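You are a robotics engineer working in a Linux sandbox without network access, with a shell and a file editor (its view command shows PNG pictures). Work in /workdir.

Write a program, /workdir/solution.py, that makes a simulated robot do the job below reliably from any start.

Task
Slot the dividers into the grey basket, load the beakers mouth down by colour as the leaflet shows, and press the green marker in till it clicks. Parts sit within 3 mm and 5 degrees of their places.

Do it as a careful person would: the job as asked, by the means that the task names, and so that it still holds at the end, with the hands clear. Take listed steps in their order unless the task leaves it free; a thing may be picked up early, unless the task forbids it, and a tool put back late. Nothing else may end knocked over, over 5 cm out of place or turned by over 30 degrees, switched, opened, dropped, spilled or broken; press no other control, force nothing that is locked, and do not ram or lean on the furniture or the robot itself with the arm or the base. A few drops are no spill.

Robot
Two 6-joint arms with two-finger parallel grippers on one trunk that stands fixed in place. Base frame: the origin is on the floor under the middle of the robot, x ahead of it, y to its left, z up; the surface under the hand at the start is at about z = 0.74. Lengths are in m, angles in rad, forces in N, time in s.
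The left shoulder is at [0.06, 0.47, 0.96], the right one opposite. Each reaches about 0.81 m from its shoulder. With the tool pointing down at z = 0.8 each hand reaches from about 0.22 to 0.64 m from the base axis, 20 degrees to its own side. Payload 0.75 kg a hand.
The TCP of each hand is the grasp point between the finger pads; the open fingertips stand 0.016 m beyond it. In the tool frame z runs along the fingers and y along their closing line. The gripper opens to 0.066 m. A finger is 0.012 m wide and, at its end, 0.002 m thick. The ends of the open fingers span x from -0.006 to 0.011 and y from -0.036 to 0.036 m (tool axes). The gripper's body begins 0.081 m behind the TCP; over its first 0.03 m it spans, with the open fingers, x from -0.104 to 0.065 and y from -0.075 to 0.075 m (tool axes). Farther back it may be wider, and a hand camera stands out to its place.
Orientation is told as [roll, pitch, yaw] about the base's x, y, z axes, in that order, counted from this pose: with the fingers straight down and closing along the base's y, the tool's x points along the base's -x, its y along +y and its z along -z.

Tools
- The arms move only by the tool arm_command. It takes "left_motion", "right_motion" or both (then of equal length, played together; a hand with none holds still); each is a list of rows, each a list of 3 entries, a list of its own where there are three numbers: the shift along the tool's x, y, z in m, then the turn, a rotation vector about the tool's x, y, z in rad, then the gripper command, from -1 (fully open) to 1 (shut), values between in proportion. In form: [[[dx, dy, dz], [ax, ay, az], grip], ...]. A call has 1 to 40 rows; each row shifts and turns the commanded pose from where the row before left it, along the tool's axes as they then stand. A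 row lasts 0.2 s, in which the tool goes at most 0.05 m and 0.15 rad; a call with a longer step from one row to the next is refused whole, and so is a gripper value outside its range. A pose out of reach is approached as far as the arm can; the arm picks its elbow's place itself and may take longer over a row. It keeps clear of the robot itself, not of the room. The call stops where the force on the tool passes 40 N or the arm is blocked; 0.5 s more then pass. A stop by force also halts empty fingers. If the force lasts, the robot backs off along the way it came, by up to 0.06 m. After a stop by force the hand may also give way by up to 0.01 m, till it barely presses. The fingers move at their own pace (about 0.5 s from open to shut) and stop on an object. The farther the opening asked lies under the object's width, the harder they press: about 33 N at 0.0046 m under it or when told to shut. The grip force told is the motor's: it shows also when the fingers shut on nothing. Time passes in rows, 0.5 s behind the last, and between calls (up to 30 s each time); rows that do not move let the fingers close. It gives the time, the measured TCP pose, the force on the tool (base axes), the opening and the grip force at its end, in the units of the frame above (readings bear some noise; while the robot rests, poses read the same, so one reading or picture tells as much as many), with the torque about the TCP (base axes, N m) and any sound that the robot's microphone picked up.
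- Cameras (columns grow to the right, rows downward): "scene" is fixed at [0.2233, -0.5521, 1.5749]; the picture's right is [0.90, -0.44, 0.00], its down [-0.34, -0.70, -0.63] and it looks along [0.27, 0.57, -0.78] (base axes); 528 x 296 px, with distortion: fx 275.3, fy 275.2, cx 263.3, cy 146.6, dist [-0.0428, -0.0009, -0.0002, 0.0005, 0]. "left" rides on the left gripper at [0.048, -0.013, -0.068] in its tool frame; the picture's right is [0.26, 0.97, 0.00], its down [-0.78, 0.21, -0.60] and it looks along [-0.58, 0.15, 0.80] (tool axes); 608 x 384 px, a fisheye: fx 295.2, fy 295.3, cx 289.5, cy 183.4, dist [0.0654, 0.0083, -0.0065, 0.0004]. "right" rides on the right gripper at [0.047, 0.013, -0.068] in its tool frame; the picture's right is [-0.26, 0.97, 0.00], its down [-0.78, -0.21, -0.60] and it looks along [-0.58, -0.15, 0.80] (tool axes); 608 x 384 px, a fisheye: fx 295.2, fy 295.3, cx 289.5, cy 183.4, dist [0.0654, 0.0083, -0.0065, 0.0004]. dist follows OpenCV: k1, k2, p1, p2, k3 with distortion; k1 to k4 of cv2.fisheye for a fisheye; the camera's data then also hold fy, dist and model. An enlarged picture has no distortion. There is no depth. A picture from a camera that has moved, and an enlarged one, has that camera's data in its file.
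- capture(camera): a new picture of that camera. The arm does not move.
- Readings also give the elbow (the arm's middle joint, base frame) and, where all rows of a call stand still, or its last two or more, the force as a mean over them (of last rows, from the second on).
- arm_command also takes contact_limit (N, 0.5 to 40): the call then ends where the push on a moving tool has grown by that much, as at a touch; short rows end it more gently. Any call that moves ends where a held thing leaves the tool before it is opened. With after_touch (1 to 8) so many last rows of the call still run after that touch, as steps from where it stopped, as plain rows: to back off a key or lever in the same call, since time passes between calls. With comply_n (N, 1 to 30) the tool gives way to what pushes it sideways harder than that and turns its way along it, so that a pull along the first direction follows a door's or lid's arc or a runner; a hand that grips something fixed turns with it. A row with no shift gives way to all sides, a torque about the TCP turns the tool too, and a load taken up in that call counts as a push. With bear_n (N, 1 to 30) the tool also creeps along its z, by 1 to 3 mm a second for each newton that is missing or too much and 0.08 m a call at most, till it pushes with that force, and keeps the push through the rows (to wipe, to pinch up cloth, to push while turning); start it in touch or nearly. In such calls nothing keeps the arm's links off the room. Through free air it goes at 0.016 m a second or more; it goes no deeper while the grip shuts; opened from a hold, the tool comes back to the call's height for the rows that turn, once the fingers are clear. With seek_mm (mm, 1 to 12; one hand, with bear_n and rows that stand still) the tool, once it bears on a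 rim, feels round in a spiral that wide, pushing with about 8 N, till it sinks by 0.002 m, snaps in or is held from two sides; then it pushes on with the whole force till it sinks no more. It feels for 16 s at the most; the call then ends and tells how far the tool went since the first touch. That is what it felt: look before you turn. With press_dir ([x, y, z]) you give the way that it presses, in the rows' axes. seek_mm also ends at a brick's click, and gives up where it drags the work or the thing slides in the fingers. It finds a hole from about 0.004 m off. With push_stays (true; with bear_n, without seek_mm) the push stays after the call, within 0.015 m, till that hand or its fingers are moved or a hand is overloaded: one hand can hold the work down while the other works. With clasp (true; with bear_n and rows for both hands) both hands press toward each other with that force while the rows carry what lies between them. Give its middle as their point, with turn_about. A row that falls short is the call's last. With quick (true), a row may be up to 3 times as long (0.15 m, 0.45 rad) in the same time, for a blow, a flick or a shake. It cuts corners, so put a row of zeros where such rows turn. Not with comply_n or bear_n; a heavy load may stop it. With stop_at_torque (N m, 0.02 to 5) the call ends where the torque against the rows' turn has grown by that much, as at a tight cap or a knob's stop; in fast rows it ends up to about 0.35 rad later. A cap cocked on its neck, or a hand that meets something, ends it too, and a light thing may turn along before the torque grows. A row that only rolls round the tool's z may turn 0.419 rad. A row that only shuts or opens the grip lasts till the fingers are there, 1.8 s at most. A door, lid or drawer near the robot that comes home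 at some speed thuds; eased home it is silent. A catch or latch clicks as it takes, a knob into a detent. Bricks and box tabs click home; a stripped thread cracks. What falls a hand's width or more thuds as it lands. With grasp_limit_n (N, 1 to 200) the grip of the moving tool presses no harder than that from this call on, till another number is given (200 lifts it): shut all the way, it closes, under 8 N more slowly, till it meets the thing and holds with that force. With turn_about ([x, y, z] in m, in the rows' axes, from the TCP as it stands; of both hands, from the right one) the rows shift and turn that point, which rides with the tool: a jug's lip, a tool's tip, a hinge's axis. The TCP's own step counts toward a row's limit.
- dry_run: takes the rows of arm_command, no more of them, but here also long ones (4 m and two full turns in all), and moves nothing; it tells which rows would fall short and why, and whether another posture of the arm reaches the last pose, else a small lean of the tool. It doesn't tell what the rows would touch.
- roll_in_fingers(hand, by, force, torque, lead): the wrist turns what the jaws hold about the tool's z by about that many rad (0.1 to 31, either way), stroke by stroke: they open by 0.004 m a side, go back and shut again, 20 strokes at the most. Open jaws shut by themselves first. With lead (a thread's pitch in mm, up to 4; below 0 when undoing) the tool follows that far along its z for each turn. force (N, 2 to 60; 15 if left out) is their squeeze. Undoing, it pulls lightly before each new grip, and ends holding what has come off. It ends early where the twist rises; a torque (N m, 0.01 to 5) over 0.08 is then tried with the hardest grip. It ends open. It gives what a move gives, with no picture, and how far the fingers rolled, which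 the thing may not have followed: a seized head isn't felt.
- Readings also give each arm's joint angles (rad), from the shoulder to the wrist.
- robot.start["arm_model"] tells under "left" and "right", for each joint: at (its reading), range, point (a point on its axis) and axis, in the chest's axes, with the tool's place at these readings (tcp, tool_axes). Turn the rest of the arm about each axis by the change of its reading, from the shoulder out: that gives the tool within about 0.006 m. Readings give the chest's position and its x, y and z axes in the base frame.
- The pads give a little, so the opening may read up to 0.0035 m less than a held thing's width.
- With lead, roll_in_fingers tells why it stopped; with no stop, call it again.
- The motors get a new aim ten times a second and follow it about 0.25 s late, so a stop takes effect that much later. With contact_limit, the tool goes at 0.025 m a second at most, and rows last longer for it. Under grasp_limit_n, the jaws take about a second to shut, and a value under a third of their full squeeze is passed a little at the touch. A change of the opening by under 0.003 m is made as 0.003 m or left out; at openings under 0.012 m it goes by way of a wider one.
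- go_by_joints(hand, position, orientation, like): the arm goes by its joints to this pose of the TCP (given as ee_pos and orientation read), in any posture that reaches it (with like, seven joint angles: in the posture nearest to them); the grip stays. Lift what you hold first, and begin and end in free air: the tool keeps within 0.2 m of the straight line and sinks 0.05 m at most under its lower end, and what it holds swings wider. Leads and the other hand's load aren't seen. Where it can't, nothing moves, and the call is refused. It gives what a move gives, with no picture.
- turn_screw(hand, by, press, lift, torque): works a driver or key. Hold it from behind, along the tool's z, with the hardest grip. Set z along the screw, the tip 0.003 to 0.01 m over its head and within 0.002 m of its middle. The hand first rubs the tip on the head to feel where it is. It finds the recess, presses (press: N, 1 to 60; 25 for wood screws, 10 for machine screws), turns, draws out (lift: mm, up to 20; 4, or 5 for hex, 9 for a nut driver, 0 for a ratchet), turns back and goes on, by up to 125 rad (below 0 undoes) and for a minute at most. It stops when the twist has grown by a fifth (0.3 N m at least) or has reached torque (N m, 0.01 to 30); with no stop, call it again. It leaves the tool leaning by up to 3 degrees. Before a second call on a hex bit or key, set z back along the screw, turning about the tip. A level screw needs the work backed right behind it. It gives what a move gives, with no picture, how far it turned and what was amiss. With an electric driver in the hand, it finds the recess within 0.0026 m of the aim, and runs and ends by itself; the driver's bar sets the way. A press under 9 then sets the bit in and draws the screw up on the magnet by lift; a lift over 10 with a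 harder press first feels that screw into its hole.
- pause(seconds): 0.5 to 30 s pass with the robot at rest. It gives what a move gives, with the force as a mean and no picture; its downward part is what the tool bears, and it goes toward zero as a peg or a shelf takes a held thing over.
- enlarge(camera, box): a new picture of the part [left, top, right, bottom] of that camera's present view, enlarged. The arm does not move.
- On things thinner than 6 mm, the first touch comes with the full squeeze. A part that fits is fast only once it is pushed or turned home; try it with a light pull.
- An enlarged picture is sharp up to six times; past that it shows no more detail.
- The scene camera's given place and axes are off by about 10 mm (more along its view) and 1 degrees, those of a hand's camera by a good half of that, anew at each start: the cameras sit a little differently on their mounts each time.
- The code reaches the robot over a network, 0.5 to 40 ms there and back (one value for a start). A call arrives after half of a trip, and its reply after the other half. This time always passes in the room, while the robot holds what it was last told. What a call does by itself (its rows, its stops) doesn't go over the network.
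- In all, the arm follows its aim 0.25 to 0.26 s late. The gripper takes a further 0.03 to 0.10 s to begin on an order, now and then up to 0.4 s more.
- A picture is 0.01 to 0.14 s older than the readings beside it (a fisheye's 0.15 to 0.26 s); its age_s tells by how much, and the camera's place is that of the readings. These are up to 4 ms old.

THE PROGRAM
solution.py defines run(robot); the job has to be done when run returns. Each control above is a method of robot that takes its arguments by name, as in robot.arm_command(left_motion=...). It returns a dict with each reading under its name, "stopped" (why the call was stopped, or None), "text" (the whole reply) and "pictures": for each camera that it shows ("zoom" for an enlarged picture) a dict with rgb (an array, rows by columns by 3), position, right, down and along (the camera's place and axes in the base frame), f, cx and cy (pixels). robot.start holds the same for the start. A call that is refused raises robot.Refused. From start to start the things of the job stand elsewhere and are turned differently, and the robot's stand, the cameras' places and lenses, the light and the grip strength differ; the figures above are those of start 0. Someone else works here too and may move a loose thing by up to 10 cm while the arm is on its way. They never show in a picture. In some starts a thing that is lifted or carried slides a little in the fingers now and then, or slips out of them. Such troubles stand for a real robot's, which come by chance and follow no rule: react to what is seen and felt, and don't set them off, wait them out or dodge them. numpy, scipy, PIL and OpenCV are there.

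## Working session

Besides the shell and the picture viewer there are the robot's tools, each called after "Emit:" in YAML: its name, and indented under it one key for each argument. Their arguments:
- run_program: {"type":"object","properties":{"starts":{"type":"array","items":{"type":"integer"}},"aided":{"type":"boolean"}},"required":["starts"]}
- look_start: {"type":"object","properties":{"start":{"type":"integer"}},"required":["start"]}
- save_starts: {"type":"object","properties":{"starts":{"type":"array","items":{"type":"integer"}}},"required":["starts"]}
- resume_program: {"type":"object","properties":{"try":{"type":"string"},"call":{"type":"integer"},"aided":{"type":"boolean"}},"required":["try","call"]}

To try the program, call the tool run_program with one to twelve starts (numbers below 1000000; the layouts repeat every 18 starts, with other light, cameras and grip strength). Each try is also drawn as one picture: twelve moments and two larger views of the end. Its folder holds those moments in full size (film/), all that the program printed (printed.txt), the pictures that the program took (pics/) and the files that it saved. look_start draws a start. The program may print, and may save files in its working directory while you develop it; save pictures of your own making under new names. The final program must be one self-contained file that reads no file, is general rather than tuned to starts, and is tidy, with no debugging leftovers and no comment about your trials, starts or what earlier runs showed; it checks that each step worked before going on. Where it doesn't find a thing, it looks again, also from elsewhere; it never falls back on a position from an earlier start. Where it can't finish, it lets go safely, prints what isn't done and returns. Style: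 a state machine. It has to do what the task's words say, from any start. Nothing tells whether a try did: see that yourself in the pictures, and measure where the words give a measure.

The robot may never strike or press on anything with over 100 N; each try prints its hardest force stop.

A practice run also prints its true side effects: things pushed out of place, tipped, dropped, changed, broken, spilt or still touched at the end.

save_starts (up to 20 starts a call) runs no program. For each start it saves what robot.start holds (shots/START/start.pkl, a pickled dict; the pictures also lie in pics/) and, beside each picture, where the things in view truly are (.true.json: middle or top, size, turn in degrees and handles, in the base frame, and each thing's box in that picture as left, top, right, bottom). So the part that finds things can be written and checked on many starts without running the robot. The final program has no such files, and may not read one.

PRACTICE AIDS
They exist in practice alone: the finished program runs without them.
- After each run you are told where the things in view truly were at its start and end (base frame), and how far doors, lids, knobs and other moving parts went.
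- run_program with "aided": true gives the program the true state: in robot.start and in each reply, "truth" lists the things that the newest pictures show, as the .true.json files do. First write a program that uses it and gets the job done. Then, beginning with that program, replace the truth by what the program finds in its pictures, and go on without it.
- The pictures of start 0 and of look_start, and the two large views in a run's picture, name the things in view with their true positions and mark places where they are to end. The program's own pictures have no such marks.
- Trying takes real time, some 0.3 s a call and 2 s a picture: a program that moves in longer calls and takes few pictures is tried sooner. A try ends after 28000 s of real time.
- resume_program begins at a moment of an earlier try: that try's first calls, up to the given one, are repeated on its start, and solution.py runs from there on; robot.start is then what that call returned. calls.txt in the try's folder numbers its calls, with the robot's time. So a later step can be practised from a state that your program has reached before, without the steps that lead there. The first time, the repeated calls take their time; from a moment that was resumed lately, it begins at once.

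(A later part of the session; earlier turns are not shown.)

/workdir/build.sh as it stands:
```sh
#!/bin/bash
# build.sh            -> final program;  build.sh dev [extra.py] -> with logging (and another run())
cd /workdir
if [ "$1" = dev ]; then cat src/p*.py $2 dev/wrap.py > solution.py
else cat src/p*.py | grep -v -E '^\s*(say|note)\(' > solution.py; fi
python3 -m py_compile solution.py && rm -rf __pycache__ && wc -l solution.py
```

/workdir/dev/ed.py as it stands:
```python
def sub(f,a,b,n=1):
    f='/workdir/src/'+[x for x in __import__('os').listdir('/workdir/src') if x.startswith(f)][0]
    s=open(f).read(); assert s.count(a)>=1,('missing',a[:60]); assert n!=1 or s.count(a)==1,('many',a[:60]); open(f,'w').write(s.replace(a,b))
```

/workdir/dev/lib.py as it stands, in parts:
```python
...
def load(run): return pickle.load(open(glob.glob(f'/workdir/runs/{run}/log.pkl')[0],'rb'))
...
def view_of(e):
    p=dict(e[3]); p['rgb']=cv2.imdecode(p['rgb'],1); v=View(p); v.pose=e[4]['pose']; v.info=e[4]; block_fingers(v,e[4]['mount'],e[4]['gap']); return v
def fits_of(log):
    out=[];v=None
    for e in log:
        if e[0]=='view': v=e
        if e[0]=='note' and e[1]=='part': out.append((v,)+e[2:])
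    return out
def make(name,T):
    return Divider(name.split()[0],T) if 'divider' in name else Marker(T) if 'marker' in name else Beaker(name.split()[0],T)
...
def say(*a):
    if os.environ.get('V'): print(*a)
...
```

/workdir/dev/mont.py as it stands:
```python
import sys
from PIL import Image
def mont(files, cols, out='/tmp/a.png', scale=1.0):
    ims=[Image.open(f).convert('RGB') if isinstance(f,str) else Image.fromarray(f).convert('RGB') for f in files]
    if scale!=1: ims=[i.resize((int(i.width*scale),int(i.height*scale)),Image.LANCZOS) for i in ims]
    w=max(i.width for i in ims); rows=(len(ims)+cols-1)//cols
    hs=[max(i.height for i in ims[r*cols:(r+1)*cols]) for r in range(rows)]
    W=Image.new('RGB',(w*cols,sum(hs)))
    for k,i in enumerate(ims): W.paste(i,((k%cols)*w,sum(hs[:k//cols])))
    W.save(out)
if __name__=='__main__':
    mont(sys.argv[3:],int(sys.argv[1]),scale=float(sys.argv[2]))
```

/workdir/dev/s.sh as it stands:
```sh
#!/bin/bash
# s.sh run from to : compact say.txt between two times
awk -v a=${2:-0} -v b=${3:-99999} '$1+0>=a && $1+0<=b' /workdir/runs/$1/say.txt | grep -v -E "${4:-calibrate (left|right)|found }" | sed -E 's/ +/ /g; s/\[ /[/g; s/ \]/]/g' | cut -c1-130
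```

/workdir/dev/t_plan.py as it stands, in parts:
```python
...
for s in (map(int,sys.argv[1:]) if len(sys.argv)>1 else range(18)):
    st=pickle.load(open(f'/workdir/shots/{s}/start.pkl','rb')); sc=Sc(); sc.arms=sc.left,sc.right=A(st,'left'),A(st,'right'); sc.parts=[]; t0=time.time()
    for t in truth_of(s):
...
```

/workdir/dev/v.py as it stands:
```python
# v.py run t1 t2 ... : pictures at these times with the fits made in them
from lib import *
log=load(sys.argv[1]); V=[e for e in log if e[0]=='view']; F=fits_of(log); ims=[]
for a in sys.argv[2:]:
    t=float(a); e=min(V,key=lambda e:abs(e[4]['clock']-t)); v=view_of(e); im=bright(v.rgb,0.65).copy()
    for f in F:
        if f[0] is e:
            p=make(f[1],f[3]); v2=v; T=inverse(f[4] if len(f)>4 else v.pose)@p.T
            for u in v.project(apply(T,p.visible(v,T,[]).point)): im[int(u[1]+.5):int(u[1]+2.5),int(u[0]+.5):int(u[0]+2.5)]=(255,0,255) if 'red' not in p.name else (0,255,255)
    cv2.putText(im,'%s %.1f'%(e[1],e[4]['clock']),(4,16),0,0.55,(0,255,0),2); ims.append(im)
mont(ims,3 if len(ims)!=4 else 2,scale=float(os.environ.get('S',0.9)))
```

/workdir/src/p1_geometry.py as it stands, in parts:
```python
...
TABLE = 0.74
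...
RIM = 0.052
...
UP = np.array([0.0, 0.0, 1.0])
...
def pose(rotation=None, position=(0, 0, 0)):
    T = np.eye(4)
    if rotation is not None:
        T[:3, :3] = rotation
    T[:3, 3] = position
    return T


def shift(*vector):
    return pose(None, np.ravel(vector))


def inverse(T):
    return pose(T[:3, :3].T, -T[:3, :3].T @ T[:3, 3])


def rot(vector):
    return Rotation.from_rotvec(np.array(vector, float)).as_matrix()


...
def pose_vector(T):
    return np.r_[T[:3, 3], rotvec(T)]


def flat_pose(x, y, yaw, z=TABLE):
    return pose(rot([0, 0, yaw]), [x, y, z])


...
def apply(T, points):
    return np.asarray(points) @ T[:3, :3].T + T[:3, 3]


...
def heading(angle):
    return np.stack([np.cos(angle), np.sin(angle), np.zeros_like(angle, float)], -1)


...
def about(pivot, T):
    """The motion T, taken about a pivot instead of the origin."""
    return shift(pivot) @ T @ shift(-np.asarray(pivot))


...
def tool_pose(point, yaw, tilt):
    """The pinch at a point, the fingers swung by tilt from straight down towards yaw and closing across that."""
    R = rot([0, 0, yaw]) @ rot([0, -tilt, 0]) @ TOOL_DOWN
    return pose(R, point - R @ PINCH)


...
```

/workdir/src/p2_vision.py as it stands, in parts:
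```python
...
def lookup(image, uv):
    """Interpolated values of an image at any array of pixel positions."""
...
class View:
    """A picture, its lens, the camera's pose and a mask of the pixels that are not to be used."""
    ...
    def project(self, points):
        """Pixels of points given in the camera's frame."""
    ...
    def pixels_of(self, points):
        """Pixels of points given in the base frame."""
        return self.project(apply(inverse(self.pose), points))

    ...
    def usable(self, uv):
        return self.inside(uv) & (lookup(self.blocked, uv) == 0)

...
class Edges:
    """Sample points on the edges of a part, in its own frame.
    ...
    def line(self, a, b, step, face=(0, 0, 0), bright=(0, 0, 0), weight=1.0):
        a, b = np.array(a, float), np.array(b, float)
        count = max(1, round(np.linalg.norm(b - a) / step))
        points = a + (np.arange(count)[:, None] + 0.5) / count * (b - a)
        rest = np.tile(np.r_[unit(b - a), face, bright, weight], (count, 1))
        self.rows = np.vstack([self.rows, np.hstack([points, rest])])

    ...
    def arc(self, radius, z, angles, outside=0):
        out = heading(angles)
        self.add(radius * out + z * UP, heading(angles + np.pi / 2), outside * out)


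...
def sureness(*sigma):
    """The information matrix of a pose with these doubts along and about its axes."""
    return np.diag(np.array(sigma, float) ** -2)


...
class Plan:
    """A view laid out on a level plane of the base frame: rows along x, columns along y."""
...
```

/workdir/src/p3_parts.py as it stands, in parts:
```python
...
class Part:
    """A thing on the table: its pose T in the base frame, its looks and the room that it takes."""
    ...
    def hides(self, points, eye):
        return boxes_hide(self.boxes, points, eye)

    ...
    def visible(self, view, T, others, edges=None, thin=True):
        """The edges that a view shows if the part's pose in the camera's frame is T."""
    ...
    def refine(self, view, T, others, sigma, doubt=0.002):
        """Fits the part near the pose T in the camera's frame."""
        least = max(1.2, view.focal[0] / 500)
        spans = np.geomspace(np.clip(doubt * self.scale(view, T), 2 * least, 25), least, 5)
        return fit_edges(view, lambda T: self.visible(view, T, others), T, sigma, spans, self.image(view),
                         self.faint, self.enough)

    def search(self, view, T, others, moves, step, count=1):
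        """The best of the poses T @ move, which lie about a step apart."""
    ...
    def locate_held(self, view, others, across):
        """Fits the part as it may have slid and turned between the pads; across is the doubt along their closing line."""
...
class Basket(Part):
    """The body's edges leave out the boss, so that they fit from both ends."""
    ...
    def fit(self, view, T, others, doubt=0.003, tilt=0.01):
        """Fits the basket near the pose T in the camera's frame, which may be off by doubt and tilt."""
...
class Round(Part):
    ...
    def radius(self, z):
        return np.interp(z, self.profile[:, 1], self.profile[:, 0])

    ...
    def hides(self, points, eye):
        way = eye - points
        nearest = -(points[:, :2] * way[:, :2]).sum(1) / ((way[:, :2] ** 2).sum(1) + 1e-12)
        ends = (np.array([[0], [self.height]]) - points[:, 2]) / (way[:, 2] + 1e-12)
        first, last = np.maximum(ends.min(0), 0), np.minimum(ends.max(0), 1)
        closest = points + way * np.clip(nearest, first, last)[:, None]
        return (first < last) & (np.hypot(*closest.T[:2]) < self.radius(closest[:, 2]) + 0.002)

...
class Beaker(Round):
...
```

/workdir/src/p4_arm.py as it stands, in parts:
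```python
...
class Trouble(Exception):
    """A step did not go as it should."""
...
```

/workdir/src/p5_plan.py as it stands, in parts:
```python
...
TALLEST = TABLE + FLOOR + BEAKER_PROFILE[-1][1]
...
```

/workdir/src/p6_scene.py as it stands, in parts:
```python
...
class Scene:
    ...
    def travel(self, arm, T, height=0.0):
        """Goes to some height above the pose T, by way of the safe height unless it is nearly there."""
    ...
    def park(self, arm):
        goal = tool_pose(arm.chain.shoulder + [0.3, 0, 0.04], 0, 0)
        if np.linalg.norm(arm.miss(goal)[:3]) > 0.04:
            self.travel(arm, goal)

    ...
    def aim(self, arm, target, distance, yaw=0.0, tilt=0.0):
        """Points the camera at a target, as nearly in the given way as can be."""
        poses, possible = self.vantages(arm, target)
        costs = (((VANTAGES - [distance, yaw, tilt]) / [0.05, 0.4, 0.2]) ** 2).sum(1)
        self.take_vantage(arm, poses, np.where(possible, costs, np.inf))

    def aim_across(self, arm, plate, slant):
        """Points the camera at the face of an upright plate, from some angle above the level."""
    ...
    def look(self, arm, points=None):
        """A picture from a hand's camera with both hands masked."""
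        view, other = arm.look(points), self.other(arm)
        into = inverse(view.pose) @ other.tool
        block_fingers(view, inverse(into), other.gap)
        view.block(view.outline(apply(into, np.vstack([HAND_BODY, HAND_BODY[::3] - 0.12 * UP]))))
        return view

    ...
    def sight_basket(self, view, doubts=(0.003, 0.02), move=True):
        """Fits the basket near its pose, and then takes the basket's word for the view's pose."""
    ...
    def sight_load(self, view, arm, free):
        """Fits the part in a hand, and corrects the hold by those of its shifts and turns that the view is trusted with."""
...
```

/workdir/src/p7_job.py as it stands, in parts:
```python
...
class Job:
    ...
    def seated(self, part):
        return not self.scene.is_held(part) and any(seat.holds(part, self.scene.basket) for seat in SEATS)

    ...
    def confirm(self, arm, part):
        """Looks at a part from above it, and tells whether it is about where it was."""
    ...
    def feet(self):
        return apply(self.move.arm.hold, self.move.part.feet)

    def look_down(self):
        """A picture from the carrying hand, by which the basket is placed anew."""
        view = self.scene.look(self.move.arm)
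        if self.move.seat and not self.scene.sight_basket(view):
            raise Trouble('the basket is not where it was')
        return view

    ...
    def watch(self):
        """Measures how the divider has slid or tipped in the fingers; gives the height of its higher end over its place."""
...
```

View /tmp/a.png

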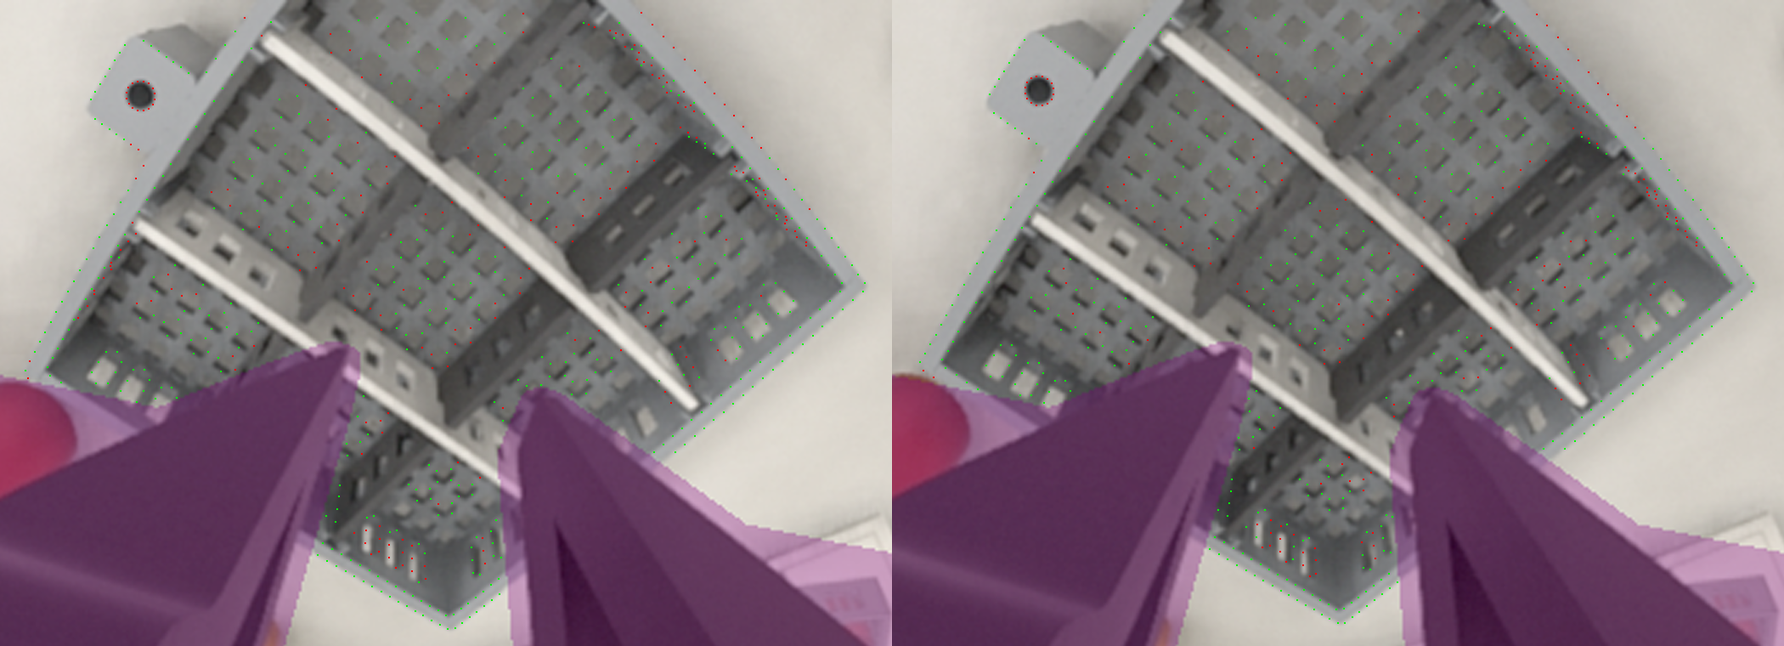

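```bash
cd /workdir && cat > /tmp/e.py <<'EOF'
import sys; sys.path.insert(0,'/workdir/dev')
from ed import sub
sub('p3','''    def visible(self, view, T, others, edges=None, thin=True):''','''    def visible(self, view, T, others, edges=None):''')
sub('p3','''        if self.spacing and thin:''','''        if self.spacing:''')
sub('p3','''    def scale(self, view, T):''','''    def probe(self, view, others, points):
        """The pixels of those of some points on the part that a view shows."""
        points = apply(self.T, points)
        for other in others:
            if other is not self:
                points = points[~other.hides(apply(inverse(other.T), points), (inverse(other.T) @ view.pose)[:3, 3])]
        uv = view.pixels_of(points)
        return uv[view.usable(uv)]

    def scale(self, view, T):''')
sub('p3','''        band, T = Edges(), inverse(view.pose) @ self.T
        band.line([0.004 - self.half, 0, 0.040], [self.half - 0.004, 0, 0.040], 0.002)
        uv = view.project(apply(T, self.visible(view, T, others, band, False).point))
''','''        band = np.linspace([0.004 - self.half, 0, 0.040], [self.half - 0.004, 0, 0.040], 100)
        uv = self.probe(view, others, band)
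''')
sub('p3','''        top = Edges()
        for share in (0.3, 0.7):
            top.arc(share * self.radius(self.height), self.height, np.arange(12) * np.pi / 6)
        T = inverse(view.pose) @ self.T
        uv = view.project(apply(T, Part.visible(self, view, T, others, top).point))
''','''        ring = self.radius(self.height) * heading(np.arange(12) * np.pi / 6)
        top = np.vstack([0.3 * ring, 0.7 * ring]) + self.height * UP
        uv = self.probe(view, others, top)
''')
sub('p3','''                                1, UP, 1, 0.4)''','''                                1, UP, 1, 0.2)''')
EOF
python3 /tmp/e.py; cat > dev/t_h.py <<'EOF'
# refit the held dividers of a run as the watcher saw them
from lib import *
log=load(sys.argv[1]); F=fits_of(log); seated=[]; S6=np.array([1e3]*3+[57.3]*3)
for e,name,before,after,vp in F:
    if 'divider' not in name or 'side_view' not in e[2] and 'watch' not in e[2] and 'look/' not in e[2]: continue
    if e[3].get('model')=='fisheye' and e[1]=='left': continue
    v=view_of(e); v.pose=vp
    if np.allclose(before,after): seated.append(make(name,before)); continue
    if e[1]=='left': continue
    b=Basket(np.eye(4)); 
    if 'B' not in globals(): B=flat_pose(.4563,.071,np.radians(-72))
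    f=b.fit(v,inverse(vp)@B,[],0.02); b.T=vp@f.T
    p=make(name,before); T,fit=p.locate_held(v,[b]+seated,0.0006)
    print('%.1f'%e[4]['clock'],name[:5],'%.2f %d'%(fit.match,fit.count),pose_vector(about(-p.pinch,inverse(before)@T))*S6,'was',(pose_vector(about(-p.pinch,inverse(before)@after))*S6)[[0,2,4]])
EOF
cd dev; python3 t_h.py 016_start0
```

```text
207.3 black 0.59 304 [ 1.18  0.42 -0.28  0.33  0.11  0.06] was [1.35 0.07 0.06]
214.7 black 0.73 354 [-0.54  0.42 -3.12  0.49  0.22  0.04] was [-0.56 -3.11  0.21]
214.7 black 0.29 186 [11.08 -0.03 -4.99  0.06  6.19 -0.04] was [-0.57  1.35  0.78]
222.9 black 0.78 352 [-0.24  0.61  0.34  1.26 -0.09 -0.01] was [-0.21  0.37 -0.07]
231.5 black 0.67 306 [0.11 0.33 1.18 0.12 0.47 0.  ] was [0.12 1.31 0.48]
270.8 black 0.79 456 [ 1.63  0.03 -3.86  0.75  0.29  0.3 ] was [ 1.62 -3.82  0.25]
276.2 black 0.73 188 [-0.02  0.16 -0.8  -0.05  0.03 -0.01] was [-0.03 -0.87  0.03]
276.2 black 0.23 104 [-1.16 -0.4   1.39  0.02  0.46 -0.01] was [-0.19  2.7   0.94]
285.4 black 0.70 199 [-2.11  0.51  3.42  0.58 -5.04  0.02] was [-2.7   1.75 -5.03]
288.7 black 0.77 322 [1.69 0.08 1.2  0.3  0.06 0.03] was [ 1.66  1.4  -0.03]
293.7 black 0.81 199 [ 1.31  0.11 -0.88  0.1   0.06 -0.03] was [-6.74 -2.76  0.08]
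293.7 black 0.24 106 [-0.12  0.29  2.03 -0.08 -0.73  0.07] was [7.79 0.76 1.74]
307.6 black 0.81 248 [ 8.36  0.11  3.26  0.87 -6.26  0.09] was [ 7.38  2.72 -7.47]
310.9 black 0.81 316 [ 1.36 -0.01  0.53  0.11  1.04 -0.06] was [ 0.86 -0.    0.1 ]
318.0 black 0.80 258 [0.33 0.39 0.18 0.26 1.   0.01] was [ 0.15 -0.97  0.07]
318.0 black 0.22 96 [-9.81 -0.02 -2.52  0.14  0.68 -0.06] was [ 0.07 -1.35  2.08]
329.1 black 0.86 212 [-0.36  0.39  0.91  0.25  0.98 -0.06] was [-0.58 -0.31 -0.13]
359.3 black 0.81 459 [-0.79  0.89 -3.6   1.75  1.66 -0.09] was [-0.78 -3.59  1.66]
365.5 black 0.70 237 [ 1.2   0.35  3.55 -0.05  0.1  -0.03] was [ 1.15  2.42 -0.34]
365.5 black 0.25 107 [-0.65 -0.17  0.98  0.01  2.67  0.02] was [-0.31 -0.34  0.81]
375.7 black 0.70 190 [-1.35  0.73 -0.53  0.05  0.11  0.  ] was [-2.38 -0.11  0.07]
383.4 black 0.56 358 [ 1.29 -0.69  0.27 -0.72 -0.28 -0.04] was [ 1.28  0.27 -0.29]
428.7 white 0.93 599 [ 0.15  0.05 -2.76 -0.21 -0.15  0.07] was [ 0.15 -2.76 -0.15]
437.3 white 0.92 586 [-0.29 -0.14  1.1   0.35 -0.12 -0.04] was [-0.28  1.11 -0.11]
437.3 white 0.33 160 [-0.05  0.39 -0.82 -0.2  -0.56 -0.02] was [-0.67  0.19  0.55]
443.8 white 0.92 595 [-0.03 -0.05 -0.27  0.05  0.05  0.05] was [-0.03 -0.27  0.05]
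451.6 white 0.90 536 [ 0.04 -0.63  0.9  -0.18  0.12 -0.02] was [0.04 0.89 0.12]
496.4 white 0.88 487 [ 0.48 -0.41 -3.1   0.06 -0.07  0.02] was [ 0.48 -3.1  -0.07]
501.9 white 0.90 459 [ 0.2  -0.22  1.5  -0.3  -0.1  -0.01] was [ 0.19  1.5  -0.11]
501.9 white 0.35 203 [ 0.49  0.48 -1.87 -0.22  1.22  0.04] was [8.93 1.4  0.25]
512.0 white 0.94 480 [ 0.19 -0.38  0.33 -0.42  0.15  0.08] was [0.02 0.35 0.09]
519.7 white 0.86 410 [-0.09 -0.92  0.93 -0.54 -0.13 -0.03] was [-0.1   0.94 -0.13]
```

```bash
cd /workdir && cat > /tmp/e.py <<'EOF'
import sys; sys.path.insert(0,'/workdir/dev')
from ed import sub
sub('p7','''        """A picture from the carrying hand, by which the basket is placed anew."""
        view = self.scene.look(self.move.arm)
        if self.move.seat and not self.scene.sight_basket(view):
            raise Trouble('the basket is not where it was')
        return view

    def bring(self):
        """Carries the part to above its destination."""
        scene, arm = self.scene, self.move.arm
        scene.park(scene.other(arm))
        goal = self.goal()
        scene.travel(arm, goal, TALLEST + 0.02 - apply(goal, self.feet())[:, 2].min())
        return self.look_down()
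''','''        """A picture from the carrying hand. The basket is placed anew by it, or else by one from the watching hand."""
        scene, arm = self.scene, self.move.arm
        view = scene.look(arm)
        if self.move.seat and not scene.sight_basket(view) and not scene.sight_basket(scene.look(scene.other(arm))):
            raise Trouble('the basket is not where it was')
        return view

    def bring(self):
        """Carries the part to above its destination, and has the other hand watch if that is in the basket."""
        scene, move = self.scene, self.move
        watcher, goal = scene.other(move.arm), self.goal()
        scene.park(watcher)
        scene.travel(move.arm, goal, TALLEST + 0.02 - apply(goal, self.feet())[:, 2].min())
        if isinstance(move.part, Divider):
            scene.aim_across(watcher, move.end @ shift(0.045 * UP), 0.6)
        elif move.seat:
            scene.aim(watcher, (move.end[:3, 3] + scene.basket.place) / 2 + 0.04 * UP, 0.34, 0, 0.2)
        return self.look_down()
''')
sub('p7','''        self.bring()
        scene.aim_across(scene.other(arm), self.move.end @ shift(0.045 * UP), 0.6)
        self.watch()
''','''        self.bring()
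        self.watch()
''')
sub('p7','''            view = self.look_down()
            self.watch()
            say('  own', scene.sight_load(view, arm, 0))
''','''            self.look_down()
            self.watch()
''')
sub('p7','''        scene, arm = self.scene, self.move.arm
        entry = RIM''','''        arm, entry = self.move.arm, RIM''')
sub('p7','''        else:
            self.confirm(arm, part)
        say('placed\'''','''        else:
            scene.park(scene.other(arm))
            scene.aim(arm, apply(part.T, part.middle), 0.26, 0, -0.2)
            self.confirm(arm, part)
        say('placed\'''')
sub('p3','''        T, ticks = inverse(view.pose) @ self.T, np.arange(-7, 8)
        moves = np.array([shift(0.0018 * x, 0, 0.0018 * z) @ about(self.pinch, pose(rot([0, self.tip_step * tip, 0])))
                          for x, z, tip in itertools.product(ticks, ticks, ticks)])
        to_pinch = np.eye(6)
        to_pinch[:3, 3:] = np.cross(np.eye(3), self.pinch).T
        prior = to_pinch.T @ sureness(0.005, across, 0.005, 0.008, 0.08, 0.003) @ to_pinch
        starts = [T] + self.search(view, T, others, moves, 0.0018, 2)
        fits = [self.refine(view, start, others, prior, 0.0025) for start in starts]
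        fit = max(fits, key=lambda fit: fit.match + 0.03 * (fit is fits[0]))
        return view.pose @ fit.T, fit
''','''        T, ticks, to_pinch = inverse(view.pose) @ self.T, np.arange(-7, 8), np.eye(6)
        to_pinch[:3, 3:] = np.cross(np.eye(3), self.pinch).T
        prior = to_pinch.T @ sureness(0.005, across, 0.005, 0.008, 0.08, 0.003) @ to_pinch
        fits = [self.refine(view, T, others, prior, 0.0025)]
        for step, tip_step in ((0.0018, self.tip_step), (0.003, 2.5 * self.tip_step)):
            moves = np.array([shift(step * x, 0, step * z) @ about(self.pinch, pose(rot([0, tip_step * tip, 0])))
                              for x, z, tip in itertools.product(ticks, ticks, ticks)])
            fits += [self.refine(view, start, others, prior, 1.4 * step) for start in self.search(view, T, others, moves, step, 2)]
            fit = max(fits, key=lambda fit: fit.match + 0.03 * (fit is fits[0]))
            if fit.match > self.least_match + 0.1:
                break
        return view.pose @ fit.T, fit
''')
EOF
python3 /tmp/e.py; ./build.sh dev; cat > dev/t_h2.py <<'EOF'
from lib import *
log=load('016_start0'); V=[e for e in log if e[0]=='view' and e[1]=='right' and e[4]['clock']>570 and e[4]['gap']<0.05]; S6=np.array([1e3]*3+[57.3]*3)
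g=inverse(tool_pose(Beaker.pinch,0,0.5)); ims=[]
for e in V[::3]:
    v=view_of(e); p=Beaker('blue',e[4]['tool']@g); t0=time.time(); T,f=p.locate_held(v,[],0.0006)
    print('%.0f %.2f %d'%(e[4]['clock'],f.match,f.count),pose_vector(about(-p.pinch,inverse(p.T)@T))*S6,'%.1fs'%(time.time()-t0))
EOF
cd dev; python3 t_h2.py
```

```text
2372 solution.py
572 0.95 92 [ 0.09  0.32  1.97  0.3  -0.9   0.  ] 0.2s
644 0.90 79 [  1.3   -0.26 -13.65  -0.71  -1.06   0.  ] 0.2s
716 0.84 74 [  1.52  -0.4  -13.54  -0.48  -0.26   0.  ] 0.2s
788 0.58 46 [  0.18  -0.12 -14.    -0.23   4.53   0.  ] 0.4s
875 0.97 85 [-0.76  0.53 -3.59  0.93 -2.74  0.02] 0.2s
947 0.98 85 [-0.85  0.57 -3.48  0.77 -2.5   0.02] 0.2s
1019 0.99 91 [-0.39  0.52 -5.65  0.27 -5.34 -0.  ] 0.2s
1091 0.97 87 [-1.04  0.52 -5.45  0.19 -5.77  0.  ] 0.2s
1162 0.99 88 [-1.19  0.53 -5.36  0.12 -5.71  0.01] 0.2s
1234 0.98 86 [-0.99  0.51 -5.31  0.16 -5.14  0.  ] 0.2s
1306 0.97 100 [ -2.81   0.47  -7.52   0.09 -15.82   0.01] 0.2s
1377 0.95 98 [ -3.51   0.46  -7.92   0.13 -18.2    0.01] 0.2s
1448 0.99 102 [ -3.7    0.45  -7.81   0.12 -18.06   0.01] 0.2s
```

Emit:
run_program:
  starts: [0,1]
  aided: true

```text
start 0: the program ran to its end; ended at 1513 s after 1181 calls; force stops 0; side effects: none; picture: runs/017_start0/film.png
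truly, at the start (base frame, m): grey beaker basket middle [0.461, 0.056, 0.766], turned -72.0 degrees; long black divider middle [0.462, 0.365, 0.768], turned -78.0 degrees; short white divider middle [0.512, 0.376, 0.768], turned 102.0 degrees; long black divider middle [0.563, 0.387, 0.768], turned -78.0 degrees; short white divider middle [0.614, 0.398, 0.768], turned 102.0 degrees; blue beaker middle [0.329, -0.161, 0.784], turned 108.0 degrees; blue beaker middle [0.449, -0.258, 0.784], turned 92.0 degrees; blue beaker middle [0.608, -0.335, 0.784], turned 83.0 degrees; yellow beaker middle [0.31, -0.247, 0.784], turned 84.0 degrees; yellow beaker middle [0.465, -0.341, 0.784], turned 103.0 degrees; yellow beaker middle [0.584, -0.146, 0.784], turned 106.0 degrees; red beaker middle [0.322, -0.337, 0.784], turned 83.0 degrees; red beaker middle [0.418, -0.144, 0.784], turned 76.0 degrees; red beaker middle [0.576, -0.234, 0.784], turned 90.0 degrees; green marker middle [0.349, 0.337, 0.756], turned -118.0 degrees; marker block middle [0.349, 0.337, 0.747], turned -118.0 degrees
truly, at the end (base frame, m): grey beaker basket middle [0.441, 0.068, 0.766], turned -72.0 degrees; long black divider middle [0.42, 0.061, 0.768], turned -72.0 degrees; short white divider middle [0.441, 0.108, 0.768], turned -162.0 degrees; long black divider middle [0.486, 0.083, 0.768], turned -72.0 degrees; short white divider middle [0.465, 0.036, 0.768], turned -162.0 degrees; blue beaker middle [0.52, 0.093, 0.79], turned 138.0 degrees; blue beaker middle [0.496, 0.163, 0.79], turned 156.0 degrees; blue beaker middle [0.543, 0.024, 0.79], turned 112.0 degrees; yellow beaker middle [0.429, 0.143, 0.79], turned 150.0 degrees; yellow beaker middle [0.477, 0.002, 0.79], turned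 132.0 degrees; yellow beaker middle [0.453, 0.073, 0.79], turned 123.0 degrees; red beaker middle [0.411, -0.022, 0.79], turned 112.0 degrees; red beaker middle [0.388, 0.05, 0.79], turned 97.0 degrees; red beaker middle [0.363, 0.121, 0.79], turned 131.0 degrees; green marker middle [0.349, 0.337, 0.756], turned -118.0 degrees; marker block middle [0.349, 0.337, 0.747], turned -118.0 degrees
not done: a blue beaker is not in its place
not done: a green marker is not in its place

start 1: the program ran to its end; ended at 1616 s after 1185 calls; force stops 0; side effects: none; picture: runs/017_start1/film.png
truly, at the start (base frame, m): grey beaker basket middle [0.478, 0.018, 0.766], turned 82.0 degrees; long black divider middle [0.454, 0.346, 0.768], turned -97.0 degrees; short white divider middle [0.506, 0.34, 0.768], turned 83.0 degrees; long black divider middle [0.558, 0.334, 0.768], turned -97.0 degrees; short white divider middle [0.609, 0.328, 0.768], turned 83.0 degrees; blue beaker middle [0.39, -0.197, 0.784], turned 83.0 degrees; blue beaker middle [0.54, -0.296, 0.784], turned 101.0 degrees; blue beaker middle [0.728, -0.345, 0.784], turned 103.0 degrees; yellow beaker middle [0.421, -0.283, 0.784], turned 116.0 degrees; yellow beaker middle [0.571, -0.39, 0.784], turned 109.0 degrees; yellow beaker middle [0.632, -0.209, 0.784], turned 65.0 degrees; red beaker middle [0.39, -0.381, 0.784], turned 93.0 degrees; red beaker middle [0.536, -0.174, 0.784], turned 68.0 degrees; red beaker middle [0.631, -0.293, 0.784], turned 94.0 degrees; green marker middle [0.352, 0.251, 0.756], turned -51.0 degrees; marker block middle [0.352, 0.251, 0.747], turned -51.0 degrees
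truly, at the end (base frame, m): grey beaker basket middle [0.449, 0.051, 0.766], turned 105.0 degrees; long black divider middle [0.403, 0.038, 0.768], turned -75.0 degrees; short white divider middle [0.428, 0.083, 0.768], turned -165.0 degrees; long black divider middle [0.471, 0.056, 0.768], turned -75.0 degrees; short white divider middle [0.446, 0.011, 0.768], turned -165.0 degrees; blue beaker middle [0.389, -0.043, 0.79], turned 87.0 degrees; blue beaker middle [0.37, 0.028, 0.79], turned 138.0 degrees; blue beaker middle [0.35, 0.101, 0.79], turned 173.0 degrees; yellow beaker middle [0.437, 0.047, 0.79], turned 134.0 degrees; yellow beaker middle [0.456, -0.026, 0.79], turned 147.0 degrees; yellow beaker middle [0.418, 0.118, 0.79], turned 104.0 degrees; red beaker middle [0.51, 0.04, 0.026], turned 89.0 degrees; red beaker middle [0.526, -0.007, 0.79], turned 110.0 degrees; green marker middle [0.352, 0.251, 0.756], turned -51.0 degrees; black filter handle middle [0.4, 0.65, 0.765], turned -90.0 degrees; handle block middle [0.4, 0.65, 0.747], turned -90.0 degrees
not done: a red beaker is not in its place
not done: a red beaker is not in its place
not done: a green marker is not in its place
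```

```bash
cd /workdir; for r in 017_start0 017_start1; do grep -E "move |placed|TROUBLE|gone|\[|wall" runs/$r/say.txt | grep -E "move |placed|TROUBLE|gone|heard|stopped|wall" | sed -E 's/ +/ /g; s/\[ /[/g; s/ \]/]/g; s/from.*to//' | cut -c1-100 | awk '/move/{printf "%s ",$0; next}{print}' | cut -c1-170; echo; done
```

```text
 151.7 move left basket  [452.27 70.57 740.] tilt 0.00  176.4 move left black divider  [488.42 80.86 746.] seat tilt 0.05  293.8 placed black divider [0.86 14.75] True
 293.8 move left black divider  [418.82 62.58 746.] seat tilt 0.00  358.9 placed black divider [1.05 22.16] True
 358.9 move left white divider  [463.66 37.67 746.] seat tilt 0.10  433.7 placed white divider [0.87 7.27] True
 433.7 move left white divider  [439.74 109.33 746.] seat tilt 0.00  534.9 placed white divider [0.97 9.57] True
 534.9 move right blue beaker  [540.73 24.89 746.] seat tilt 0.50  604.0 placed blue beaker [1.51 0.] True
 604.0 move left blue beaker  [518.73 96.96 746.] seat tilt 0.50  671.0 placed blue beaker [1.54 0.] True
 671.0 move right blue beaker  [260. -20. 740.] tilt 0.00  727.4 placed blue beaker None False
 727.4 move left blue beaker  [495.22 167.37 746.] seat tilt 0.00  787.1 placed blue beaker [2.45 0.] False
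 787.1 move left blue beaker  [494.54 167.24 746.] seat tilt 0.00  793.5 move right yellow beaker  [474.69 2.58 746.] seat tilt 0.25  869.3 placed yellow beaker [1.6 0.] 
 869.3 move right yellow beaker  [452.33 74.51 746.] seat tilt 0.40  930.4 placed yellow beaker [1.91 0.] True
 930.4 move right yellow beaker  [260. -20. 740.] tilt 0.00  979.8 placed yellow beaker None False
 979.8 move left yellow beaker  [428.53 144.64 746.] seat tilt 0.00 1039.4 placed yellow beaker [0.43 0.] True
1039.4 move right red beaker  [408.36 -19.12 746.] seat tilt 0.05 1100.7 placed red beaker [1.02 0.] True
1100.7 move right red beaker  [386.52 52.12 746.] seat tilt 0.20 1155.0 placed red beaker [1.66 0.] True
1155.0 move right red beaker  [361.82 122.47 746.] seat tilt 0.40 1222.3 placed red beaker [5.05 0.] False
1222.3 move left red beaker  [361.94 122.07 746.] seat tilt 0.00 1281.5 placed red beaker [1.23 0.] True
1294.3 move left blue beaker  [495.05 167.02 746.] seat tilt 0.00 1311.8 move left blue beaker  [495.43 166.67 746.] seat tilt 0.00 1322.0 move left blue beaker  [495.41 

 145.8 move right basket  [445.95 31.75 740.] tilt 0.00  175.1 move left black divider  [486.74 20.67 746.] seat tilt 0.25  188.1 gone blue beaker [535.48 -298.7 740.]
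 188.1 gone red beaker [626.44 -296.28 740.]
 188.1 gone yellow beaker [565.65 -395.3 740.]
 258.7 placed black divider [1.13 7.41] True
 258.7 move left black divider  [417.8 31.97 746.] seat tilt 0.00  329.7 placed black divider [0.72 1.7] True
 329.7 move left white divider  [446.72 -10.99 746.] seat tilt 0.25  345.0 gone blue beaker [723.63 -348.73 740.]
 404.1 placed white divider [0.8 6.76] True
 404.1 move left white divider  [458.9 63.22 746.] seat tilt 0.00  477.3 placed white divider [1.18 10.98] True
 513.2 gone red beaker [627.54 -271.69 740.]
 513.2 move left basket  [431.81 45.89 740.] tilt 0.00  544.5 move left basket  [431.81 45.89 740.] tilt 0.00  563.8 move right blue beaker  [365.9 26.14 746.] seat tilt 
 622.8 move right blue beaker  [385.72 -45.28 746.] seat tilt 0.00  670.0 placed blue beaker [0.84 0.] True
 670.0 move right blue beaker  [346.24 99.29 746.] seat tilt 0.45  730.9 placed blue beaker [2.55 0.] False
 730.9 move left blue beaker  [347.25 99.9 746.] seat tilt 0.00  782.1 placed blue beaker [0.44 0.] True
 782.1 move right yellow beaker  [453.08 -28.42 746.] seat tilt 0.10  840.9 placed yellow beaker [0.81 0.] True
 840.9 move right yellow beaker  [433.42 44.49 746.] seat tilt 0.30  891.8 placed yellow beaker [2.48 0.] False
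 891.8 move left yellow beaker  [415.03 117.21 746.] seat tilt 0.05  956.3 placed yellow beaker [1.17 0.] True
 956.3 move right yellow beaker  [433.91 44.54 746.] seat tilt 0.25  966.5 gone yellow beaker [416.83 -286.03 740.]
 971.7 move right yellow beaker  [433.91 44.54 746.] seat tilt 0.25 1034.8 placed yellow beaker [3.85 0.] False
1034.8 move left yellow beaker  [434. 44.33 746.] seat tilt 0.05 1096.9 placed yellow beaker [0.94 0.] True
1096.9 move right red beaker  [520.69 -10.09 746.] seat tilt 0.35 1158.0 placed red beaker [1.7 0.] True
1158.0 move right red beaker  [260. -20. 740.] tilt 0.00 1196.3 [right heard: thud, thud]
1201.3 gone red beaker [260. -20. 740.]
1201.3 placed red beaker None False
1349.7 gone green marker [347.21 253.83 754.]
1382.7 move right red beaker  [260. 20. 740.] tilt 0.00 1424.0 [right heard: thud, thud]
1429.1 gone red beaker [260. 20. 740.]
1429.1 placed red beaker None False
1487.0 gone green marker [349.3 249.59 754.]
1578.4 gone green marker [349.88 249.03 754.]
1616.0 wall 783
```

```bash
cd /workdir && dev/s.sh 017_start0 534 606 'found |False' | cut -c1-110; echo ...; dev/s.sh 017_start0 1175 1223 'found |False'| cut -c1-110;  echo ...; dev/s.sh 017_start0 1281 1330 'found '| cut -c1-110
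```

```text
 534.9 basket right 0.95 811 [0.89 0.09 0.64 -5.34 1.84 2.83]
 534.9 seated 0.95 444
 534.9 placed white divider [0.97 9.57] True
 534.9 CHOOSE
 534.9 move right blue beaker from [609.5 -334.88 740.] to [540.73 24.89 746.] seat tilt 0.50
 534.9 PICK
 551.9 sight blue beaker 0.94 117 [1. 1.] [-0.44 3.91 0. 0. 0. -0.] True
 553.4 settle 0 [-1.3 -0.19 -1.63]
 558.6 settle 4 [-0.52 -0.31 -0.19]
 560.0 gap 46.4 [-0.41 -0.4 -0.48 -7.63 0.02 1.73]
 561.5 SET
 572.8 basket right 0.90 68 [0.27 -0.2 1.77 0.18 1.43 1.43]
 572.8 basket right 0.92 69 [0.12 -0.34 1.91 0.07 -0.08 -0.5]
 574.1 basket left 0.77 537 [1.52 1.67 -0.87 -2.12 -2.05 0.43]
 574.1 held right 0.97 87 [-1.27 0.52 0.97 0.54 -14.09 0.01]
 581.3 settle 4 [-0.65 -1.37 -1.32]
 582.3 basket right 0.88 121 [-2.79 -1.36 0.71 -0.34 1.57 -2.02]
 582.3 held right 1.00 89 [0.48 -0.02 -0.07 -0.49 3.83 -0.03]
 586.4 settle 1 [0.12 0.63 0.7]
 590.1 down [-1.02 -1.08 -0.92 -3.38 3.36 2.52]
 592.2 CHECK
 602.4 basket right 0.85 294 [1.11 1.23 -0.05 -1.78 3.99 4.24]
 604.0 sight blue beaker 0.95 116 [1. 1.] [1.25 0.85 0. 0. 0. 0.01] True
 604.0 placed blue beaker [1.51 0.] True
 604.0 CHOOSE
 604.0 move left blue beaker from [329.1 -159.53 740.] to [518.73 96.96 746.] seat tilt 0.50
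 604.0 PICK
...
1185.1 basket right 0.78 26 [-0.74 -0.38 -1.58 -0.25 -1.13 -8.88]
1185.1 basket right 0.00 0 [-0. -0. 0. 0. 0. 0.]
1186.3 basket left 0.78 315 [-0.07 0.77 -0.8 -1.07 -1.68 1.67]
1186.3 held right 1.00 99 [-0.63 0.55 0.97 1.96 -10.3 0.]
1194.5 settle 5 [-0.7 -0.8 -0.99]
1195.5 basket right 0.85 32 [-0.33 -2.72 0. 0.14 1.49 -4.35]
1195.5 basket right 0.00 0 [-0. -0. 0. 0. 0. 0.]
1196.6 basket left 0.78 256 [-0.21 -0.23 -0.27 -2.79 -1.31 -3.74]
1196.6 held right 1.00 100 [0.17 0.05 -0.04 -1.66 -0.23 -0.]
1201.7 settle 2 [-0.36 0.16 0.95]
1208.1 down [-1.87 -2.48 -0.79 -9.69 6.73 2.37]
1210.2 CHECK
1220.6 basket right 0.90 195 [0.93 -0.8 -0.77 -0.99 -0.24 -1.23]
1222.3 sight red beaker 0.86 117 [1. 1.] [4.94 -1.07 0. 0. 0. -0.] True
1222.3 CHOOSE
1222.3 move left red beaker from [365.13 125.99 746.] to [361.94 122.07 746.] seat tilt 0.00
1222.3 PICK
...
1281.5 sight red beaker 0.91 150 [1. 1.] [0.81 0.93 0. 0. 0. 0.01] True
1281.5 placed red beaker [1.23 0.] True
1281.5 CHOOSE
1281.5 INSPECT
1284.1 basket left 0.80 212 [-0.52 0.97 -0.18 -2.3 -0.89 2.99]
1284.1 sight yellow beaker 0.90 132 [1. 1.] [-0.55 -0.26 0. 0. 0. -0.] True
1284.1 sight blue beaker 0.96 122 [1. 1.] [0.53 0.27 0. 0. 0. 0.] True
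1284.1 sight yellow beaker 0.93 105 [1. 1.] [-0.55 -0.82 0. 0. 0. -0.] True
1284.1 sight red beaker 0.94 127 [1. 1.] [-1.09 -0.39 0. 0. 0. -0.] True
1284.1 sight blue beaker 0.97 95 [1. 1.] [0.25 -1.32 0. 0. 0. -0.] True
1284.1 sight yellow beaker 0.91 114 [1. 1.] [-0.86 -0.61 0. 0. 0. -0.] True
1294.3 basket right 0.74 196 [-0.36 -0.29 -0.23 -1.99 0.18 0.07]
1294.3 sight red beaker 1.00 128 [1. 1.] [-0.07 -0.41 0. 0. 0. 0.01] True
1294.3 sight yellow beaker 0.99 98 [1. 1.] [0. 1.15 0. 0. 0. -0.] True
1294.3 sight blue beaker 0.79 60 [1. 1.] [-0.11 0.54 0. 0. 0. 0.] True
1294.3 sight red beaker 0.84 109 [1. 1.] [0.91 0.27 0. 0. 0. 0.] True
1294.3 sight yellow beaker 0.95 104 [1. 1.] [0.83 0.28 0. 0. 0. -0.] True
1294.3 sight blue beaker 0.95 89 [1. 1.] [0. 0.68 0. 0. 0. -0.] True
1294.3 CHOOSE
1294.3 move left blue beaker from [496.99 165.91 746.] to [495.05 167.02 746.] seat tilt 0.00
1294.3 PICK
1307.0 basket left 0.93 61 [-0.7 -1.37 0.1 0.08 0.51 -2.74]
1307.0 basket left 0.94 61 [-0.73 -1.41 0.12 -0.04 -0.05 -3.52]
1311.8 basket left 0.77 204 [0.32 0.12 -0.17 -1.9 -1.42 -1.84]
1311.8 CHOOSE
1311.8 move left blue beaker from [497.36 165.56 746.] to [495.43 166.67 746.] seat tilt 0.00
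1311.8 PICK
1317.5 basket left 0.90 60 [-0.8 -1.28 0.07 0.07 0.52 0.49]
1317.5 basket left 0.93 58 [-0.81 -1.3 0.09 0.07 -0.19 -0.07]
1322.0 basket left 0.76 204 [-0.44 0.15 0. -2.18 -0.9 0.27]
1322.0 CHOOSE
1322.0 move left blue beaker from [497.34 166.04 746.] to [495.41 167.14 746.] seat tilt 0.00
1322.0 PICK
1327.8 basket left 0.86 59 [-0.5 -1.24 -0.21 0.14 0.37 0.04]
1327.8 basket left 0.92 53 [-0.6 -1.67 0.36 -0.05 -0.01 -1.93]
```

View /workdir/runs/017_start1/film.png

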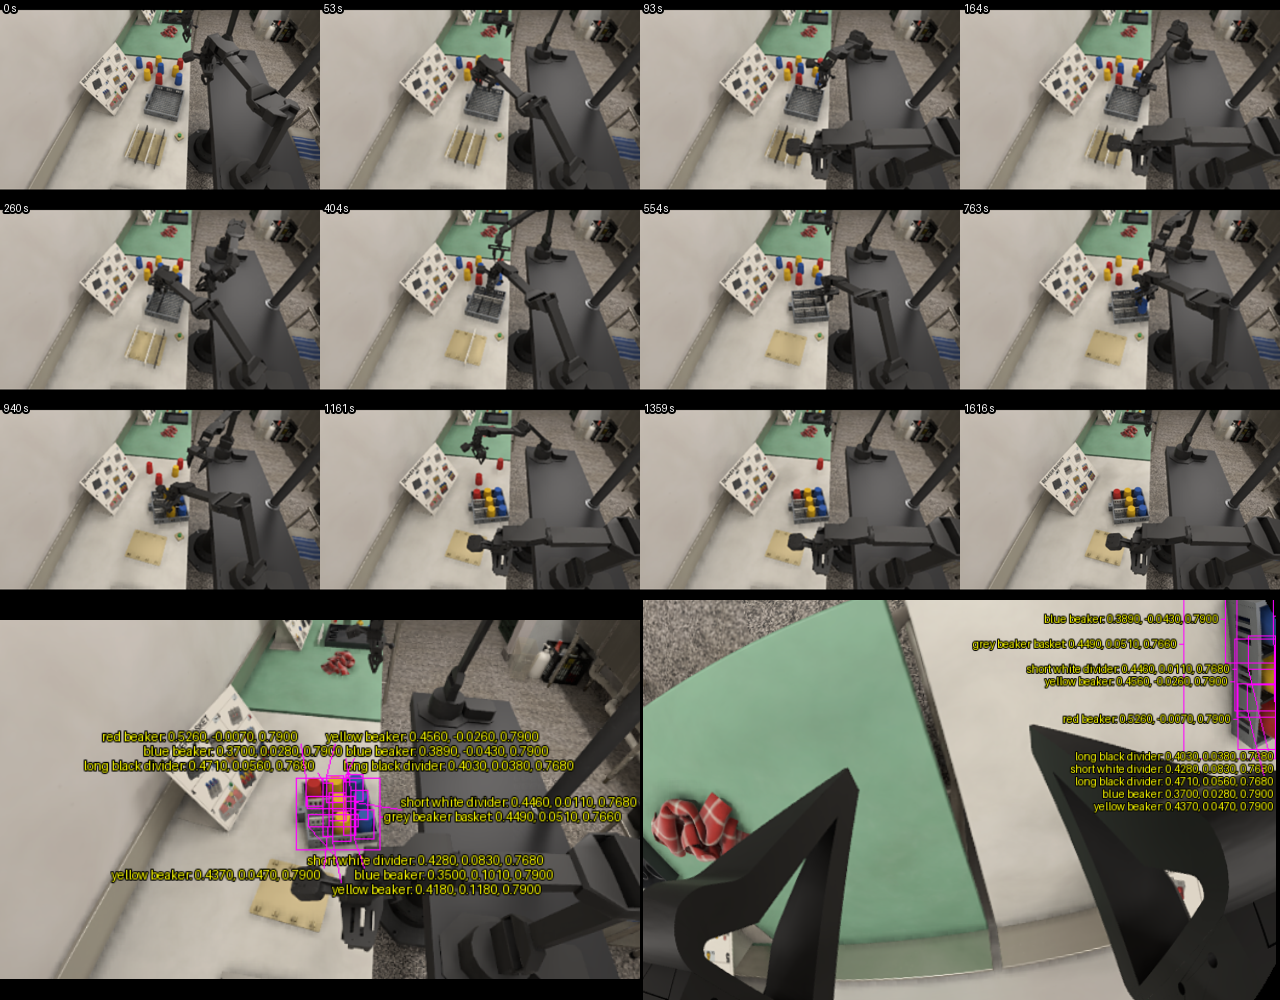

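```bash
cd /workdir/dev && S=0.8 python3 v.py 017_start1 188.1 345 513.2 966.5 1349.7 1487; cp /tmp/a.png /tmp/b.png; cat > t_e2.py <<'EOF'
from lib import *
ims=[]
for s in range(18):
    st=pickle.load(open(f'/workdir/shots/{s}/start.pkl','rb')); v=View(st['pictures']['scene']); p=Plan(v,TABLE,(0.05,-0.6),(0.85,0.7),0.005)
    im=np.uint8(lookup(v.rgb,p.uv)*p.seen[...,None])[::-1,::-1].copy()
    for x in (0.2,0.3): im[len(im)-1-round((x-0.05)/0.005),::4]=(255,0,0)
    cv2.putText(im,str(s),(3,15),0,0.5,(255,0,255)); ims.append(im)
mont(ims,6)
EOF
python3 t_e2.py
```

```text
(no output)
```

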